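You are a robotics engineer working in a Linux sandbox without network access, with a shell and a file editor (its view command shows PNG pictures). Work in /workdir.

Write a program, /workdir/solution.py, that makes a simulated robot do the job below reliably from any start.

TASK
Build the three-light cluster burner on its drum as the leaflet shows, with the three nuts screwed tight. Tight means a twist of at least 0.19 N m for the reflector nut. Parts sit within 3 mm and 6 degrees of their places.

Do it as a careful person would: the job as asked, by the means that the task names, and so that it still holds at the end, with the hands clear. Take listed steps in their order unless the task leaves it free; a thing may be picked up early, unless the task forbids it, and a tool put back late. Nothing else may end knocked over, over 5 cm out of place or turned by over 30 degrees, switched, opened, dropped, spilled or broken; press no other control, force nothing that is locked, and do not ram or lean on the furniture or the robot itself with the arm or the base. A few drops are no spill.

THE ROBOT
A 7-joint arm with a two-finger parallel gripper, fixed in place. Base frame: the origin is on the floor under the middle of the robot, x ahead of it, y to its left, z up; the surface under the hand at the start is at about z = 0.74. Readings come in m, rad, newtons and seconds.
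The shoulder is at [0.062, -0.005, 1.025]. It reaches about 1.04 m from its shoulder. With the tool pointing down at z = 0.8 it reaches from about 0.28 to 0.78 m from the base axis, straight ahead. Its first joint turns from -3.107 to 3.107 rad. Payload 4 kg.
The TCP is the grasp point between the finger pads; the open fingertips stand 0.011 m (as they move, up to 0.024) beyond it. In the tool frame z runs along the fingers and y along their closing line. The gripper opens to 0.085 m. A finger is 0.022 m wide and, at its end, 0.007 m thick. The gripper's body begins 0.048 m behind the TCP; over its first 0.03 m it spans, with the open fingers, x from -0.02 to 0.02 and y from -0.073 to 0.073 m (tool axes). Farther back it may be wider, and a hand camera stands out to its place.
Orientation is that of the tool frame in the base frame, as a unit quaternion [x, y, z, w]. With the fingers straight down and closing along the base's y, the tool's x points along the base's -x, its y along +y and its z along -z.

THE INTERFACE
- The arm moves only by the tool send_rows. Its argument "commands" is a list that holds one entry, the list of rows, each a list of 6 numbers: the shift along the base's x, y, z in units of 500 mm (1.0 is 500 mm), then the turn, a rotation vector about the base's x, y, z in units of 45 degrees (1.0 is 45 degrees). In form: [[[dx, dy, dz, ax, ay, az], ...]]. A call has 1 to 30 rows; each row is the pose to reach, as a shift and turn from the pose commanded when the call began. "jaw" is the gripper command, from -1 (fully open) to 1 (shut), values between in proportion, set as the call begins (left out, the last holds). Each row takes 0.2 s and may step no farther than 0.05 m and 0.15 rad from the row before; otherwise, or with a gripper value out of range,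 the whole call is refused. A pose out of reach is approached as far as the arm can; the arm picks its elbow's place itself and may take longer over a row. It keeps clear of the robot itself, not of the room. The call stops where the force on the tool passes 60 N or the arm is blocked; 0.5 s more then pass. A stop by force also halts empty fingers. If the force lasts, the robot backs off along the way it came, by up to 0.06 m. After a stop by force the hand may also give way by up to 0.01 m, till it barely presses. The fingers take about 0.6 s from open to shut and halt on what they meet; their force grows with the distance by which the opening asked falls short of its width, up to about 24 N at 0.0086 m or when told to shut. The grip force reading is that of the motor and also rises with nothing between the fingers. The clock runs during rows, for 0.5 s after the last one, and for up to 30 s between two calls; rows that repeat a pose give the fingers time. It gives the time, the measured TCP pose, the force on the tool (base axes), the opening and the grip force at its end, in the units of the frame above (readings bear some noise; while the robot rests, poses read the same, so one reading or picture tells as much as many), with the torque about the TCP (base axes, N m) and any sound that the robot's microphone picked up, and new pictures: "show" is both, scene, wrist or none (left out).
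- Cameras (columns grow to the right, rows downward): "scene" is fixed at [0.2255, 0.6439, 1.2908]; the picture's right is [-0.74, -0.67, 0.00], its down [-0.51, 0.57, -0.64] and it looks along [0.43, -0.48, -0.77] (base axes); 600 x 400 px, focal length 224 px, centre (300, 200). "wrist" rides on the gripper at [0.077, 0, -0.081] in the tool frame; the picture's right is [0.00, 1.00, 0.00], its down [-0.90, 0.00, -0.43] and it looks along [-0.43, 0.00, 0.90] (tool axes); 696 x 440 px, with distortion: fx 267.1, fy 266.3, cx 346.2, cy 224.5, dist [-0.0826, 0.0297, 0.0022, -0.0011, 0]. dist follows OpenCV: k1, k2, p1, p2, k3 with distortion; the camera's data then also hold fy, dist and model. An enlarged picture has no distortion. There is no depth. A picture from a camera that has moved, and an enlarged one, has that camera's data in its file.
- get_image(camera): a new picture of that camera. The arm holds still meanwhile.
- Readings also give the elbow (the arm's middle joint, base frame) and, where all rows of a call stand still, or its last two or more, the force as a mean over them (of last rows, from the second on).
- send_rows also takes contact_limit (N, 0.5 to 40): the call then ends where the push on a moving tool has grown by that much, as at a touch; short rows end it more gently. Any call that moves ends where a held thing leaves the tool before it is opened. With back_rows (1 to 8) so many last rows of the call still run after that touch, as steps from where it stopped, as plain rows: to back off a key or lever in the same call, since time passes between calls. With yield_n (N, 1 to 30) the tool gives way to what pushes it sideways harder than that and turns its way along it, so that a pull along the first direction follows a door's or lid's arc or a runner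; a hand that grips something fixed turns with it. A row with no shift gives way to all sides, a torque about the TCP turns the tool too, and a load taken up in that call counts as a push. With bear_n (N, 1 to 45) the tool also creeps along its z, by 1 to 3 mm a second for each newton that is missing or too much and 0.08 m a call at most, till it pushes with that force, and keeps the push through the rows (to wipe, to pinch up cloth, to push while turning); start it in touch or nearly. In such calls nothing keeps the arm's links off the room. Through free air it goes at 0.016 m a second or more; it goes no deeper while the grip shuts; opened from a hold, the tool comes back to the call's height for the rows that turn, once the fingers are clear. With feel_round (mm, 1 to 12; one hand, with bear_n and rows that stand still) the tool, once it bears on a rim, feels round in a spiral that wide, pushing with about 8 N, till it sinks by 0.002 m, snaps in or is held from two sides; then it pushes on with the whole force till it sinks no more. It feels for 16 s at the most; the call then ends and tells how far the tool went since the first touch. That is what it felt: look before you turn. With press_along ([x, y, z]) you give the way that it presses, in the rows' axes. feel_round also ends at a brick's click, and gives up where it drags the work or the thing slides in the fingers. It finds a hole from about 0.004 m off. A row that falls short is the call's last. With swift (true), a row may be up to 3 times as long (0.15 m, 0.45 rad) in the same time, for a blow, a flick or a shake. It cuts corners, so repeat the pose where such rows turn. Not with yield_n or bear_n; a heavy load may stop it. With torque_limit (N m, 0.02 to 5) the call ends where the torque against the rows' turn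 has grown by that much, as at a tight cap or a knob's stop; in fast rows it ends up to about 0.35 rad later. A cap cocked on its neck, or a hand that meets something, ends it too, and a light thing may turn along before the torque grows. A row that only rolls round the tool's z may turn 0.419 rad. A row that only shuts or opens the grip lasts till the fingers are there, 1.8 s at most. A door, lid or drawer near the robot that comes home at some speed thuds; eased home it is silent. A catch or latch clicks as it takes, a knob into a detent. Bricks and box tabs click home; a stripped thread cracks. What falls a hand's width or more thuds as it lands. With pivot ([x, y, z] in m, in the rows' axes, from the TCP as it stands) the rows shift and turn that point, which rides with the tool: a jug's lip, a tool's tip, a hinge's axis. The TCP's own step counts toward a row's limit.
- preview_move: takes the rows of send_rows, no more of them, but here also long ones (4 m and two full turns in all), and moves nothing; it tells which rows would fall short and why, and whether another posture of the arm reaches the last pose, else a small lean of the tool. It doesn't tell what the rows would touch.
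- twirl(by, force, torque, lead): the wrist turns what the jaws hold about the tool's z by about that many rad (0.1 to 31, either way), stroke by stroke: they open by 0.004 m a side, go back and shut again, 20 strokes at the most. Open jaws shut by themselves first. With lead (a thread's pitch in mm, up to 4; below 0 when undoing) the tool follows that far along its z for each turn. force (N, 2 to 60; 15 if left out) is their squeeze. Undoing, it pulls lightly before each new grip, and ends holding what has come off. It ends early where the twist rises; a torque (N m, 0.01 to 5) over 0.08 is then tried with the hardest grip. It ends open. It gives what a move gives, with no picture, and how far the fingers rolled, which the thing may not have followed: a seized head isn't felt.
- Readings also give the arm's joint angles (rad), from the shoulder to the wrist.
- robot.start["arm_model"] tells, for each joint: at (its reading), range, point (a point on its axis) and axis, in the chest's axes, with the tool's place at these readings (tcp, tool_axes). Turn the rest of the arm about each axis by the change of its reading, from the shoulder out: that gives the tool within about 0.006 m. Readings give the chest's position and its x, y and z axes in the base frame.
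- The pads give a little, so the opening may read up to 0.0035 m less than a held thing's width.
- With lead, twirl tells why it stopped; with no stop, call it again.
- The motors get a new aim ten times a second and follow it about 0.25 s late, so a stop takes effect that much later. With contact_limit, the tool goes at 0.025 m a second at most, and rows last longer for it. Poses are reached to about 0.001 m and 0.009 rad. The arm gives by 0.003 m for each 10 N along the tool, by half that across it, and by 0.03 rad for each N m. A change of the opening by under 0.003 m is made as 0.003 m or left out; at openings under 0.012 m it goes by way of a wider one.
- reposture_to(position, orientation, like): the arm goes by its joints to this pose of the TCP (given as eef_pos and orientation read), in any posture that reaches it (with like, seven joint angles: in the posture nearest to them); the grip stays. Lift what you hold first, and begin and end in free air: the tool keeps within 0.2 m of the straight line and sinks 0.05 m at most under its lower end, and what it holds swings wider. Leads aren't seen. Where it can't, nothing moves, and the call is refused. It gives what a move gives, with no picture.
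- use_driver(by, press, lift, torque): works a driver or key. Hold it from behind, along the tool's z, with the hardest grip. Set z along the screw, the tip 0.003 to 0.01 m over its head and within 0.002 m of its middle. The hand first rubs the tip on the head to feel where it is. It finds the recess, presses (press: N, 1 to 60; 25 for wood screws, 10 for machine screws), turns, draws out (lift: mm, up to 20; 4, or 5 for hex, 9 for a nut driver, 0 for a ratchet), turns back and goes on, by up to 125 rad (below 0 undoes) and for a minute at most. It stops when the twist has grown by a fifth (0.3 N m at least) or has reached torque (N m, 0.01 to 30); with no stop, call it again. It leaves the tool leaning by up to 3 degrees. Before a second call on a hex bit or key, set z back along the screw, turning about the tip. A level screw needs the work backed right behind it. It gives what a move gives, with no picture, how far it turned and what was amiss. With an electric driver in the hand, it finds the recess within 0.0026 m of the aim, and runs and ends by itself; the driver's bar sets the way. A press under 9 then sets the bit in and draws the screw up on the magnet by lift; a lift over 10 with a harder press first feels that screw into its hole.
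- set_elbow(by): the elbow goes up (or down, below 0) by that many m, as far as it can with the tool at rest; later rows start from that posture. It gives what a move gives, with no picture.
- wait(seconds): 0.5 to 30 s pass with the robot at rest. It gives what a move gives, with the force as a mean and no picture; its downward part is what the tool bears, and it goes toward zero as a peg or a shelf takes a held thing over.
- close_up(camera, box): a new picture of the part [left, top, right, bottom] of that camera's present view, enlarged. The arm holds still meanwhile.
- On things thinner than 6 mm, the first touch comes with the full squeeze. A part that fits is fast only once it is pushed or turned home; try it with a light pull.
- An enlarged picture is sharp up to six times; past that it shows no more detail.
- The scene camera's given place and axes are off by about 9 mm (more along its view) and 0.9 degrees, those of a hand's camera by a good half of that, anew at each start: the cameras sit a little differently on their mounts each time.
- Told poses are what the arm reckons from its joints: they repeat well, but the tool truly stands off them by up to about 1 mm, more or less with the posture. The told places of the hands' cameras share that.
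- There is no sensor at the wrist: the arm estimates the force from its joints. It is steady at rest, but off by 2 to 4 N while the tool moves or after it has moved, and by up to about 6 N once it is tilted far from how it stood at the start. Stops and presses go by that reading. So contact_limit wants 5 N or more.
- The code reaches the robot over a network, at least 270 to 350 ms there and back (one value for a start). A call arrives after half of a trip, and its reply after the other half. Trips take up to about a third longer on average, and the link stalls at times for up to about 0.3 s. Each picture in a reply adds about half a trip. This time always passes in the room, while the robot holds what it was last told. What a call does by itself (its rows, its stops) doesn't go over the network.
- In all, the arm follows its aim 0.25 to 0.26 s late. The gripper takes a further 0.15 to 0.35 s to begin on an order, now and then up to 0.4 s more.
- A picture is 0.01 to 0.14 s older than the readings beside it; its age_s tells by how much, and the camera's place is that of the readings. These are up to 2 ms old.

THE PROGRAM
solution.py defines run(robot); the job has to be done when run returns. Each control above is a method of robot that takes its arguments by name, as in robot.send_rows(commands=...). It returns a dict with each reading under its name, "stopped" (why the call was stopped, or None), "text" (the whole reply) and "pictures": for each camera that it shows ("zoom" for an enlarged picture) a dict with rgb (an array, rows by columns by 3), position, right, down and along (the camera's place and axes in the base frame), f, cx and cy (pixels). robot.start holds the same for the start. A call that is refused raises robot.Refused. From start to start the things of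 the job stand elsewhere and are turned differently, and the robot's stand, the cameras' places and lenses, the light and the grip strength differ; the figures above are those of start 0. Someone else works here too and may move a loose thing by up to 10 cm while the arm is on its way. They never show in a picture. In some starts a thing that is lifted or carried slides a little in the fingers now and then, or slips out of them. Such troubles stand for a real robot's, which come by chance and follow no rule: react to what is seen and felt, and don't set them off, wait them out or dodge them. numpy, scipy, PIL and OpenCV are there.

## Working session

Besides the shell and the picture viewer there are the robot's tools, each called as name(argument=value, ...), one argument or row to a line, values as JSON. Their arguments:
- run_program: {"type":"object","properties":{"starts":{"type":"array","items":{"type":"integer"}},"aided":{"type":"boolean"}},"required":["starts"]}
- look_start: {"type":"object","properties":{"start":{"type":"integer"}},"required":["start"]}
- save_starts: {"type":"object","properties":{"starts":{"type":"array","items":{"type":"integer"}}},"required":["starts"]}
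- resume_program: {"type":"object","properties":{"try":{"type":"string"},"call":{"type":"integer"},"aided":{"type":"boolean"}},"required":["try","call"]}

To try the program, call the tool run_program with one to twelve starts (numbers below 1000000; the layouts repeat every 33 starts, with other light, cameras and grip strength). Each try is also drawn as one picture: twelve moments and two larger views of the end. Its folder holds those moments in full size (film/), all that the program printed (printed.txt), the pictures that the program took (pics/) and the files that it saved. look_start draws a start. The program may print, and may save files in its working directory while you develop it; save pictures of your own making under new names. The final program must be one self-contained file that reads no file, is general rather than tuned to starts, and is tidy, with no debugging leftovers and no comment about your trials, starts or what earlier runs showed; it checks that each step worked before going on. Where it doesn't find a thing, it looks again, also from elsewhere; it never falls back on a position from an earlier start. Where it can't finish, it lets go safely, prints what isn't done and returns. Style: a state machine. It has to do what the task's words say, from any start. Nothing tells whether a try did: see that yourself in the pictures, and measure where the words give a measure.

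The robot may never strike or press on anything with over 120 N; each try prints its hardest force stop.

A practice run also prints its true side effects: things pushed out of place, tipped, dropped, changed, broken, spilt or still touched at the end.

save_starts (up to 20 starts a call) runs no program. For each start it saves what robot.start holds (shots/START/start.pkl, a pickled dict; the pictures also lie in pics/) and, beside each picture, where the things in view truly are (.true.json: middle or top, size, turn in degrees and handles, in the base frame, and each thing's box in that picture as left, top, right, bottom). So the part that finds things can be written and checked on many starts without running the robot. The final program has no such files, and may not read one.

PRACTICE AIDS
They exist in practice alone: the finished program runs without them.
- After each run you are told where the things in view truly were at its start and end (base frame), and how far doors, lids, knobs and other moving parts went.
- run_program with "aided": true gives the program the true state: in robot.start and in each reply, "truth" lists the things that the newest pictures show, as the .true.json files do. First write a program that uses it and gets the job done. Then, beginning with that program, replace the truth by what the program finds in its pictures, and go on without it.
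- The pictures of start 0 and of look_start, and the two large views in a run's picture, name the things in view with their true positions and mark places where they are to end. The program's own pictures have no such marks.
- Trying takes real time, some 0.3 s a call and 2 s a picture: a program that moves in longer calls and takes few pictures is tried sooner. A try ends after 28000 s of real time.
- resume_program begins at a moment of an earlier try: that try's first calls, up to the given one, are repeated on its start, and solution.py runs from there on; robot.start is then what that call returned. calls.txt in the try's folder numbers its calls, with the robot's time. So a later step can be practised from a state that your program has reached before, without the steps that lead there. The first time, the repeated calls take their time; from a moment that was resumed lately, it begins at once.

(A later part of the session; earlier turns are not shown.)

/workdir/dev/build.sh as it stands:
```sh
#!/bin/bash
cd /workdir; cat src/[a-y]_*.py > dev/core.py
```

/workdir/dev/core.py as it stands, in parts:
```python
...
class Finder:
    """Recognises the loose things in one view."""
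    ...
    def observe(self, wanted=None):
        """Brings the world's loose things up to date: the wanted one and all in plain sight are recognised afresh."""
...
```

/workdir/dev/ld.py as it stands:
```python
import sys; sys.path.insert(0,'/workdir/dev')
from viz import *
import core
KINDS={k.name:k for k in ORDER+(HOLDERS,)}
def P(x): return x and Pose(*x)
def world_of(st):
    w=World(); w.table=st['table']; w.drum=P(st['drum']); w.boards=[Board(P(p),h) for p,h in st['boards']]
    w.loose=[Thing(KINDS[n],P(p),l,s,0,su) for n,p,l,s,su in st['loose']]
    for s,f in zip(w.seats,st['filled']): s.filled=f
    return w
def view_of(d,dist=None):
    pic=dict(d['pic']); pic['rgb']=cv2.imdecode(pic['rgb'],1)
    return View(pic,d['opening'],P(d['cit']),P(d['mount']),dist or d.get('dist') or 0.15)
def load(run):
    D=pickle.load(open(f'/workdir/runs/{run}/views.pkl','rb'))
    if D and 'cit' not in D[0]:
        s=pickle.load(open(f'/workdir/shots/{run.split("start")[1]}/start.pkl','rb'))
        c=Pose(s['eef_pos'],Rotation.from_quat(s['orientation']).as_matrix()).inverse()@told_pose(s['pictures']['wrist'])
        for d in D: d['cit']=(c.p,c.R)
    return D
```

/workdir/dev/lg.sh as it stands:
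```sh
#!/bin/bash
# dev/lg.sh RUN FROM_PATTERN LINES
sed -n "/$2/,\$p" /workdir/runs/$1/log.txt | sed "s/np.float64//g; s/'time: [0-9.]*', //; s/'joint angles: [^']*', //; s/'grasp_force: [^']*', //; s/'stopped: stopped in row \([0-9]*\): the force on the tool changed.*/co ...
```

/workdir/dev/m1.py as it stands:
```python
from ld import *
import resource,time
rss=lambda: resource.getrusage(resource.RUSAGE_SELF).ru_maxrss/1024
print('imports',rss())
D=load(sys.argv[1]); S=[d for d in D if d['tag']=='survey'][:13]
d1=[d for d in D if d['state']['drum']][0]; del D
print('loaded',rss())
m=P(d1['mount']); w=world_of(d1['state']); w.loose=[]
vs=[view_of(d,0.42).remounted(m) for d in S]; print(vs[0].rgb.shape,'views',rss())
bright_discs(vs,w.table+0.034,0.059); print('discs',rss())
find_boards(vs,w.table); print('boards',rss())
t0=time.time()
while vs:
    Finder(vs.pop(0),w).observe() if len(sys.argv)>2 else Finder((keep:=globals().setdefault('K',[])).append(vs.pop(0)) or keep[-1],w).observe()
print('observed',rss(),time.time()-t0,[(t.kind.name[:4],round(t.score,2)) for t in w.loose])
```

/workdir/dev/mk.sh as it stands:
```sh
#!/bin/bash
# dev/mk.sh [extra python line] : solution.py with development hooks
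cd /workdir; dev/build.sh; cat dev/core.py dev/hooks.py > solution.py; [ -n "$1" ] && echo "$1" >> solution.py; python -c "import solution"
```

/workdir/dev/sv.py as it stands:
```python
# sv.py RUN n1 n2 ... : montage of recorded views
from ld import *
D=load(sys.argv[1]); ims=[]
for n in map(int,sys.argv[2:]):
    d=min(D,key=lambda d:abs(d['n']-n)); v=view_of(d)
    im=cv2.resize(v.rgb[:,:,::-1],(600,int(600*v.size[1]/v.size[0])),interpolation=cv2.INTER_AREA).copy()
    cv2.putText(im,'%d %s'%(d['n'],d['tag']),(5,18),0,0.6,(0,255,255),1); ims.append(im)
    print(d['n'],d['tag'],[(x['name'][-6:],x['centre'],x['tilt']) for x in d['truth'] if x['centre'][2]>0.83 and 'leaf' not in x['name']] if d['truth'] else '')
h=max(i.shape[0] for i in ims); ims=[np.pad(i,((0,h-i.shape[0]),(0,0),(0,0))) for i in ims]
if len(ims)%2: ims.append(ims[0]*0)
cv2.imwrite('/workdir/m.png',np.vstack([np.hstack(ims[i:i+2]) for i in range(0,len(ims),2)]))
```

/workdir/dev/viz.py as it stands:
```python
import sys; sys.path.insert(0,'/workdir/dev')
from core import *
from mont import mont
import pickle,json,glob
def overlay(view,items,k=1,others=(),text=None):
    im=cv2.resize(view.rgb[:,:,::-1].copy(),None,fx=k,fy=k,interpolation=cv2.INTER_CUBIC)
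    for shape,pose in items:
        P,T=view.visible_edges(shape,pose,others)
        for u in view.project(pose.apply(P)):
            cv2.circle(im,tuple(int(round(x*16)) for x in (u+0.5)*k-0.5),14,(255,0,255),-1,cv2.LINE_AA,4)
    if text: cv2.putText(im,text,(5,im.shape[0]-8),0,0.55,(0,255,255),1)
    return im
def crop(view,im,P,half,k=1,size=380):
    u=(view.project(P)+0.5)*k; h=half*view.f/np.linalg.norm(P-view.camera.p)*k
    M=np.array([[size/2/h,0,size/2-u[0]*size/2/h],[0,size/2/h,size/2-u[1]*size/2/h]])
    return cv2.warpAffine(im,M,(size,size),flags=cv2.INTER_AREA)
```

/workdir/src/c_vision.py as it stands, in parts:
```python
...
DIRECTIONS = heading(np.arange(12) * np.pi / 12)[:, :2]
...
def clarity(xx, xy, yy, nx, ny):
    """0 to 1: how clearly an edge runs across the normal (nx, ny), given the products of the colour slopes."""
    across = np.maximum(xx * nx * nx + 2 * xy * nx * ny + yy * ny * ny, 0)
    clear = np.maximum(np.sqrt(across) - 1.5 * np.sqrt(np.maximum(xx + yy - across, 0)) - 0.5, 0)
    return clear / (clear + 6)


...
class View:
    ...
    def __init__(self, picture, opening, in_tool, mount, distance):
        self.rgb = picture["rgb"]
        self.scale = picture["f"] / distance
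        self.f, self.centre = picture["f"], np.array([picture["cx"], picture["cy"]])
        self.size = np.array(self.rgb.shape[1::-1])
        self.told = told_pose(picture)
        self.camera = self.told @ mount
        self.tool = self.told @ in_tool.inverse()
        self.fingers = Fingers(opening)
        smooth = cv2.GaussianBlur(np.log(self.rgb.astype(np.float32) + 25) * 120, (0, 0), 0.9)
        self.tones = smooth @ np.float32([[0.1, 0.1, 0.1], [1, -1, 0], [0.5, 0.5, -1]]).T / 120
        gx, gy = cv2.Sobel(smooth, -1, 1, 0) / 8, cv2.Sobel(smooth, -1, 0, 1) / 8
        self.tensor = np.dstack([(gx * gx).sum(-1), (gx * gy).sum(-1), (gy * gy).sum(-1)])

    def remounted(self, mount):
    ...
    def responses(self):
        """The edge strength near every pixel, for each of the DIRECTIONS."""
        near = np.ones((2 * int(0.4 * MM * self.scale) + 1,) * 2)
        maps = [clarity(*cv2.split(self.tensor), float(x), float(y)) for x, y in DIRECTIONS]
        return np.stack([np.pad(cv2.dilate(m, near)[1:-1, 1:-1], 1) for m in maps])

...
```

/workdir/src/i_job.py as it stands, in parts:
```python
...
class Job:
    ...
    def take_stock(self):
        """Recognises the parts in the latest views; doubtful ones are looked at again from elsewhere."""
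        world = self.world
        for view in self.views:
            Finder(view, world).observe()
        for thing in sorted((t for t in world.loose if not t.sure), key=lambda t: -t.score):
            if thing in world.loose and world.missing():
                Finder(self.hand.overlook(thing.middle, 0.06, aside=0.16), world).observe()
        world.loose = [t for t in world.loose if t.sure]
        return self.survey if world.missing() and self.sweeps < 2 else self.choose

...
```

```bash
cd /workdir; python - <<'E'
def sub(f,a,b,n=1):
    s=open(f).read(); assert s.count(a)==1,(f,a,s.count(a)); open(f,'w').write(s.replace(a,b))
sub('src/c_vision.py','''        smooth = cv2.GaussianBlur(np.log(self.rgb.astype(np.float32) + 25) * 120, (0, 0), 0.9)
        self.tones = smooth @ np.float32([[0.1, 0.1, 0.1], [1, -1, 0], [0.5, 0.5, -1]]).T / 120
        gx, gy = cv2.Sobel(smooth, -1, 1, 0) / 8, cv2.Sobel(smooth, -1, 0, 1) / 8
        self.tensor = np.dstack([(gx * gx).sum(-1), (gx * gy).sum(-1), (gy * gy).sum(-1)])
''','''
    def logarithms(self):
        return cv2.GaussianBlur(np.log(self.rgb.astype(np.float32) + 25), (0, 0), 0.9)

    @functools.cached_property
    def tones(self):
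        """Brightness, which counts little, and two colour differences."""
        return self.logarithms() @ np.float32([[0.1, 0.1, 0.1], [1, -1, 0], [0.5, 0.5, -1]]).T

    @functools.cached_property
    def tensor(self):
        """The products xx, xy and yy of the colour slopes."""
        smooth = self.logarithms() * 15
        gx, gy = cv2.Sobel(smooth, -1, 1, 0), cv2.Sobel(smooth, -1, 0, 1)
        return np.dstack([(gx * gx).sum(-1), (gx * gy).sum(-1), (gy * gy).sum(-1)])
''')
sub('src/c_vision.py','''        maps = [clarity(*cv2.split(self.tensor), float(x), float(y)) for x, y in DIRECTIONS]
''','''        maps = (clarity(*cv2.split(self.tensor), float(x), float(y)) for x, y in DIRECTIONS)
''')
sub('src/i_job.py','''        for view in self.views:
            Finder(view, world).observe()
''','''        while self.views:
            Finder(self.views.pop(0), world).observe()
''')
E
dev/build.sh; cd dev; OMP_NUM_THREADS=1 python m1.py 021_start4 pop; cd ..; for s in 13 27 26 5 14; do echo == $s; grep -B14 -A4 RETRY runs/021_start$s/log.txt | sed "s/np.float64//g; s/'time: [0-9.]*', //; s/'joint angles: [^']*', //; s/'grasp_force: [^']*', //; s/ mount .*//" | cut -c1-220 | grep -E -A4 -B6 RETRY; done
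```

```text
imports 80.55859375
loaded 105.18359375
(441, 696, 3) views 105.18359375
discs 167.7421875
boards 173.609375
observed 173.609375 50.716145038604736 [('nut', 0.48), ('nozz', 0.9), ('nozz', 0.87), ('nut', 0.91), ('nut', 0.87), ('nozz', 0.74), ('mant', 0.86), ('nut', 0.91), ('mant', 0.78), ('mant', 0.73), ('spac', 0.84), ('refl', 0.79), ('pilo', 0.71), ('spac', 0.74), ('spac', 0.73)]
== 13
check n 60 t123  
   locate_burner ([0.1, -0.3, 0.0], 0.1, 0.75)
   height_on_seat (-0.6, 0.78)
choose n 61 t123 [0.8, 0.9, 0.3, 1.1, -0.3, 1.1, 0.2] 
approach n 61 t123  
   observe 2s gone 1 [] []
   RETRY a part is not where it was
search n 63 t187  
take_stock n 66 t194 
   observe 4s gone 3 [('reflec', [534, 601, 762], '', 0.79, ''), ('spacer', [407, 679, 760], '', 0.91, ''), ('pilot ', [534, 736, 797], '', 0.74, ''), ('spacer', [503, 789, 750], '', 0.73, '')] None
choose n 66 t194 [1.2, 0.9, 0.3, 0.4, -0.2, 1.6, 0.1] 
== 27
park n 90 t247  
   locate_held ([-2.9, 0.0, -1.6], [-0.1, -2.3, 0.0], (0.56), 'open', 18.1)
   call 92 send_rows {} | ['force: [-2.5, 1.4, -0.5]', 'opening: 0.0181', 'out of reach, approached as far as the arm can: row 19 (row 19: joint 6 at its end (1 is at the shoulder); short by 0.004 m and 0.017 rad)', "joi
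   call 93 send_rows {} | ['force: [-0.9, 0.6, 0.6]', 'opening: 0.0181', 'out of reach, approached as far as the arm can: row 1 (row 1: joint 6 at its end (1 is at the shoulder); short by 0.008 m and 0.017 rad)', "joints
   untangle ([0.1, 1.2, -0.1, 0.4, -0.1, 2.1, -0.2], 't255') ([0.1, 0.0, -0.1, 2.0, 0.0, 0.4, 0.0], 't262')
   lower {} short 0.1 xy [0.3, 0.6] F [-0.8, -0.2, 0.6]
   RETRY a pilot tube was put down for now
choose n 102 t279 [0.1, 1.2, 0.0, 0.5, -0.1, 1.9, -0.2] 
approach n 102 t279  
   observe 1s gone 2 [('spacer', [646, 774, 760], '', 0.69, ''), ('holder', [651, 736, 762], '', 0.73, '')] [-0.2, -0.2, 0.0]
pick n 104 t284 [0.9, 1.2, -0.1, 0.4, 0.1, 1.0, -0.0] spacer sleeve at [646.1, 774.0, 760.0] lean 54 tilt 54 open 27 cost 3.0
--
check n 118 t323  
   locate_burner ([-0.1, -0.1, 0.0], 0.1, 0.78)
   height_on_seat (-0.3, 0.8)
choose n 119 t323 [0.4, 0.8, -0.2, 2.1, -0.2, -0.7, 0.2] 
approach n 119 t323  
   observe 7s gone 1 [('reflec', [635, 640, 762], '', 0.72, '')] [-36.9, 55.2, 0.0]
   RETRY a part is not where it was
choose n 121 t329 [0.8, 1.2, 0.2, 0.6, -0.2, 0.9, 0.1] 
approach n 121 t329  
   observe 1s gone 1 [('reflec', [634, 640, 762], '', 0.79, '')] [-0.5, 0.0, -0.0]
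pick n 123 t347 [0.9, 1.1, 0.2, 0.7, -0.2, 1.1, 0.1] reflector at [634.2, 639.6, 762.0] lean 30 tilt 30 open 35 cost 0.5
--
check n 214 t1115  
   locate_burner ([0.2, 0.3, 0.0], 0.0, 0.69)
   height_on_seat (-0.2, 0.67)
choose n 215 t1115 [0.7, 0.9, 0.3, 1.1, -0.2, 1.2, -1.5] 
approach n 215 t1115  
   observe 5s gone 3 [('nozzle', [478, 93, 766], '', 0.56, ''), ('nozzle', [524, -6, 766], '', 0.49, ''), ('pilot ', [551, 70, 759], 'tilt89', 0.51, '?')] [-1.1, -2.5, -6.0]
   RETRY a part is not where it was
search n 217 t1120  
   call 218 send_rows {} | ['force: [-2.1, 1.7, -1.7]', 'opening: 0.0324', 'out of reach, approached as far as the arm can: row 4 (row 4: joint 6 at its end (1 is at the shoulder); short by 0.004 m and 0.0 rad)', "joints
take_stock n 220 t1131 
   observe 6s gone 6 [('nozzle', [478, 94, 766], '', 0.82, ''), ('nozzle', [533, 223, 766], '', 0.71, ''), ('mantle', [657, 121, 770], '', 0.78, ''), ('mantle', [658, 201, 770], '', 0.75, ''), ('nozzle', [524, -6, 766], 
== 26
approach n 80 t233  
   observe 1s gone 1 [('spacer', [596, 740, 760], '', 0.83, '')] [0.5, -0.3, -0.0]
pick n 82 t238 [1.1, 1.3, 0.6, 0.5, -0.8, 0.8, 0.2] spacer sleeve at [596.3, 739.7, 759.8] lean 39 tilt 39 open 34 cost 0.5
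   lower {'step': 0.004} short 0.4 xy [0.4, -0.0] F [0.7, -1.4, 0.5]
   call 89 send_rows {} | ['force: [-0.3, -1.8, 0.2]', 'opening: 0.0', "joints allow a turn about the tool's z of: [3.316, -2.967]", 'stopped in row 6: the held thing left the tool; the commanded pose is now the measured
recover n 89 t253  
   RETRY the fingers have lost the part
search n 91 t256  
take_stock n 94 t262 
   observe 3s gone 2 [('reflec', [583, 630, 762], '', 0.76, ''), ('spacer', [597, 740, 760], '', 0.83, ''), ('pilot ', [609, 786, 797], '', 0.7, '')] None
choose n 94 t262 [1.2, 0.8, 0.7, 0.7, -0.6, 1.4, 0.2] 
--
choose n 131 t357 [1.2, 1.1, 1.1, 1.0, -0.7, 1.2, -0.8] 
approach n 131 t357  
   untangle ([1.2, 1.1, 1.1, 1.0, -0.7, 1.2, -0.8], 't357') ([0.7, 0.0, 0.0, 2.0, -0.0, 0.4, 0.0], 't374')
   observe 1s gone 1 [('nut', [631, 166, 756], '', 0.75, '')] [-0.1, 0.1, 0.0]
pick n 136 t377 [0.4, 0.8, 0.1, 1.4, -0.1, 0.9, 0.1] nut at [631.3, 166.4, 755.8] lean 6 tilt 6 open 40 cost 0.4
   lower {'step': 0.004} short -0.1 xy [-0.4, 0.4] F [0.2, -0.9, -0.3]
   RETRY the fingers did not close on the part
search n 144 t396  
take_stock n 147 t400 
   observe 2s gone 6 [('nut', [643, 246, 756], '', 0.89, ''), ('nozzle', [501, 94, 766], '', 0.83, ''), ('nozzle', [494, 179, 766], '', 0.81, ''), ('mantle', [552, 208, 770], '', 0.8, ''), ('mantle', [599, 274, 770], '',
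choose n 147 t400 [0.4, 0.4, 0.1, 1.4, -0.1, 1.1, 0.0] 
== 5
   height_on_seat (0.3, 0.56)
choose n 257 t1174 [0.2, 0.9, -0.6, 1.2, 0.5, 1.3, 0.3] 
approach n 257 t1174  
   observe 2s gone 1 [('nozzle', [411, 43, 766], '', 0.62, '')] [-0.4, -0.3, 0.0]
pick n 259 t1178 [-0.2, 0.5, -0.4, 2.1, 0.3, 0.6, -0.3] nozzle at [411.0, 43.3, 765.9] lean -0 tilt 0 open 32 cost 0.1
   lower {'step': 0.004} short -0.4 xy [-0.4, -0.5] F [-0.2, 0.4, -1.4]
   RETRY the fingers did not close on the part
search n 267 t1198  
take_stock n 270 t1202 
   observe 5s gone 2 [('mantle', [499, 129, 770], '', 0.8, ''), ('nozzle', [445, -16, 759], 'tilt93', 0.68, '')] None
choose n 270 t1202 [-0.5, -0.2, -0.4, 2.0, -0.1, 1.1, 0.2] 
== 14
   locate_held ([0.3, -0.1, -0.5], [-0.3, -0.0, 0.0], (0.75), 'open', 19.6)
   locate_burner ([0.2, 0.2, 0.0], 0.1, 0.85)
insert n 90 t226 [0.8, 0.6, 0.3, 1.8, -0.3, 0.5, 0.2] 
   call 95 send_rows {'contact_limit': 7} | ['force: [-0.6, 1.6, -1.2]', 'opening: 0.0193', "joints allow a turn about the tool's z of: [4.014, -4.014]", "stopped in row 30: the force on the tool changed by as much as wa
   lower {} short 5.8 xy [0.3, -0.0] F [-0.6, 1.6, -1.2]
   lower {'step': 0.001, 'limit': 16} short 7.7 xy [0.9, 0.3] F [-3.5, 0.6, 11.3]
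   RETRY it did not go on
carry n 97 t246  
   locate_held ([-1.4, -0.0, 2.1], [0.2, 0.3, -0.0], (0.71), 'open', 19.3)
   locate_burner ([-0.1, -0.1, 0.0], 0.0, 0.86)
insert n 99 t248 [0.7, 0.6, 0.3, 1.8, -0.3, 0.5, 0.2] 
```

```bash
cd /workdir; dev/lg.sh 021_start27 "^approach n 215" 34 230; cd dev; python sv.py 021_start5 259 270 272; python - <<'E'
from ld import *
D=load('021_start5')
for d in D:
    if 230<d['n']<290: print(d['n'],d['tag'],[(x['centre'],x['tilt']) for x in d['truth'] if 'nozzle' in x['name']])
E
```

```text
approach n 215 t1115  
   observe 5s gone 3 [('nozzle', [478, 93, 766], '', 0.56, ''), ('nozzle', [524, -6, 766], '', 0.49, ''), ('pilot ', [551, 70, 759], 'tilt89', 0.51, '?')] [-1.1, -2.5, -6.0]
   RETRY a part is not where it was
search n 217 t1120  
   call 218 send_rows {} | ['force: [-2.1, 1.7, -1.7]', 'opening: 0.0324', 'out of reach, approached as far as the arm can: row 4 (row 4: joint 6 at its end (1 is at the shoulder); short by 0.004 m and 0.0 rad)', "joints allow a t
take_stock n 220 t1131 
   observe 6s gone 6 [('nozzle', [478, 94, 766], '', 0.82, ''), ('nozzle', [533, 223, 766], '', 0.71, ''), ('mantle', [657, 121, 770], '', 0.78, ''), ('mantle', [658, 201, 770], '', 0.75, ''), ('nozzle', [524, -6, 766], '', 0.59, 
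   observe 1s gone 1 [('pilot ', [554, 72, 758], 'tilt87', 0.54, '')] None
choose n 222 t1141 [0.2, 0.2, -0.4, 1.7, 0.1, 1.1, -0.1] 
approach n 222 t1141  
   observe 2s gone 2 [('nozzle', [525, -6, 766], '', 0.61, ''), ('pilot ', [554, 68, 758], 'tilt87', 0.64, '')] [-0.2, -3.3, 0.0]
pick n 224 t1146 [0.0, 0.4, -0.2, 2.0, 0.1, 0.5, -0.1] pilot tube at [553.7, 68.3, 758.4] lean 59 tilt -28 open 32 cost 0.4
   lower {'step': 0.004} short -0.1 xy [0.5, -0.0] F [-0.7, 2.1, 0.1]
carry n 231 t1164  
   locate_held ([-0.8, -0.6, 0.4], [0.9, -0.8, 0.0], (0.74), 'open', 17.5)
   locate_burner ([-0.1, 0.1, 0.0], -0.1, 0.66)
insert n 233 t1168 [0.9, 0.6, 0.4, 2.2, 0.3, -0.6, -0.4] 
   lower {} short 1.7 xy [0.3, 0.4] F [-0.8, -1.9, 1.8]
step_back n 240 t1188  
check n 241 t1190  
   locate_burner ([-0.5, -0.2, 0.0], 0.1, 0.72)
   height_on_seat (-1.1, 0.69)
choose n 242 t1190 [0.9, 0.7, 0.4, 2.1, 0.2, -0.7, -0.4] 
approach n 242 t1190  
   observe 2s gone 1 [('nozzle', [525, -6, 766], '', 0.51, '')] [0.1, 0.3, 0.0]
pick n 244 t1195 [-0.2, 0.6, -0.3, 1.7, 0.2, 0.8, -0.2] nozzle at [524.8, -6.0, 766.0] lean -0 tilt 0 open 32 cost 0.1
   lower {'step': 0.004} short 0.4 xy [-0.5, 0.1] F [-1.4, 1.1, 0.0]
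carry n 251 t1214  
   locate_held ([-0.4, 0.1, 0.2], [-0.3, 0.1, -0.0], (0.54), 'open', 17.5)
   locate_burner ([0.5, -0.2, 0.0], 0.1, 0.7)
insert n 253 t1218 [0.5, 1.1, -0.4, 0.7, 0.3, 1.4, -0.1] 
   call 258 send_rows {'contact_limit': 7} | ['force: [-0.9, 0.2, 2.2]', 'opening: 0.0175', "joints allow a turn about the tool's z of: [3.142, -3.142]", "stopped in row 11: the force on the tool changed by as much as was asked; t
   lower {} short 2.7 xy [0.1, -0.2] F [-0.9, 0.2, 2.2]
step_back n 259 t1232  
259 approach []
270 search []
272 approach []
238 check [([0.416, -0.047, 0.766], 0), ([0.592, 0.358, 0.828], 0), ([0.411, 0.043, 0.766], 0)]
240 approach [([0.416, -0.047, 0.766], 0), ([0.592, 0.358, 0.828], 0), ([0.411, 0.043, 0.766], 0)]
249 carry [([0.566, 0.257, 0.858], 1), ([0.592, 0.358, 0.828], 0), ([0.411, 0.043, 0.766], 0)]
257 check [([0.577, 0.28, 0.828], 0), ([0.592, 0.358, 0.828], 0), ([0.411, 0.043, 0.766], 0)]
259 approach [([0.577, 0.28, 0.828], 0), ([0.592, 0.358, 0.828], 0), ([0.411, 0.043, 0.766], 0)]
270 search [([0.577, 0.28, 0.828], 0), ([0.592, 0.358, 0.828], 0), ([0.445, -0.016, 0.759], 94)]
272 approach [([0.577, 0.28, 0.828], 0), ([0.592, 0.358, 0.828], 0), ([0.445, -0.016, 0.759], 94)]
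281 carry [([0.577, 0.28, 0.828], 0), ([0.592, 0.358, 0.828], 0), ([0.496, 0.316, 0.858], 1)]
288 check [([0.577, 0.28, 0.828], 0), ([0.592, 0.358, 0.828], 0), ([0.516, 0.333, 0.828], 0)]
```

View /workdir/m.png

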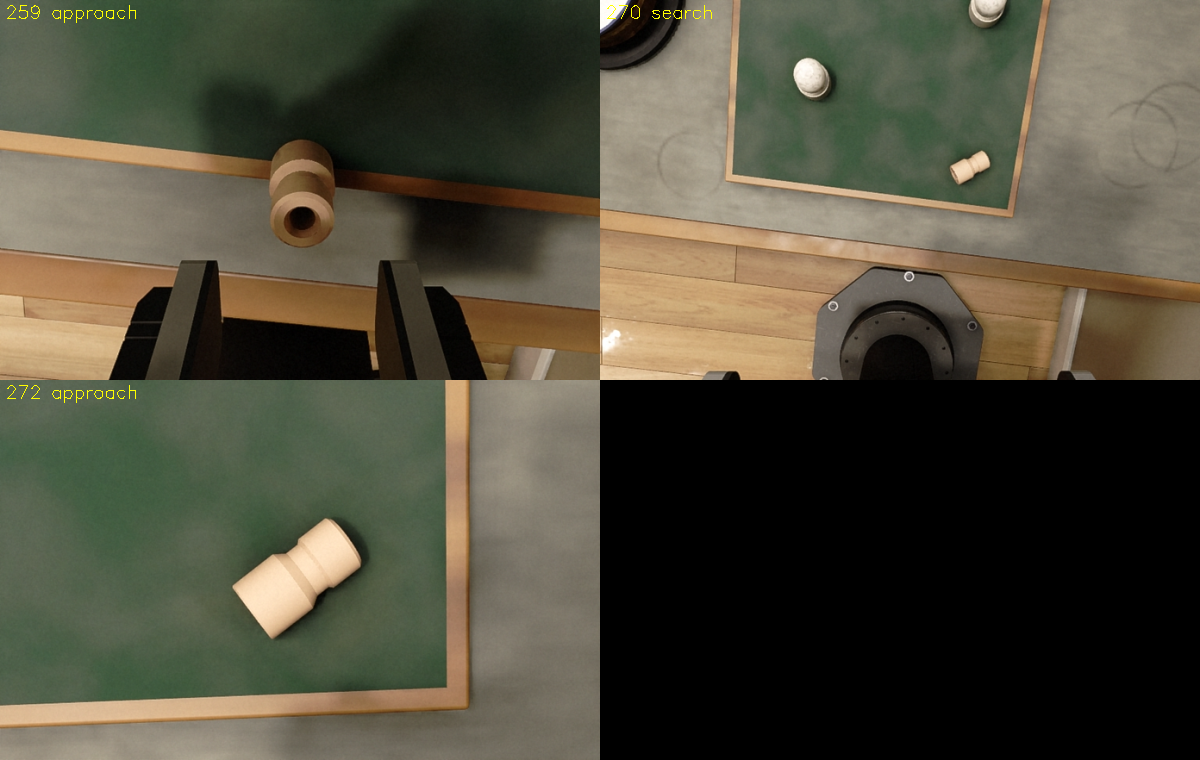

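```bash
cd /workdir; dev/mk.sh; rm -rf runs/00[0-8]_* ; (while true; do free -m | awk '/Mem/{print $3}'; sleep 20; done > /tmp/mem.log 2>&1 &)
```

```text
(no output)
```

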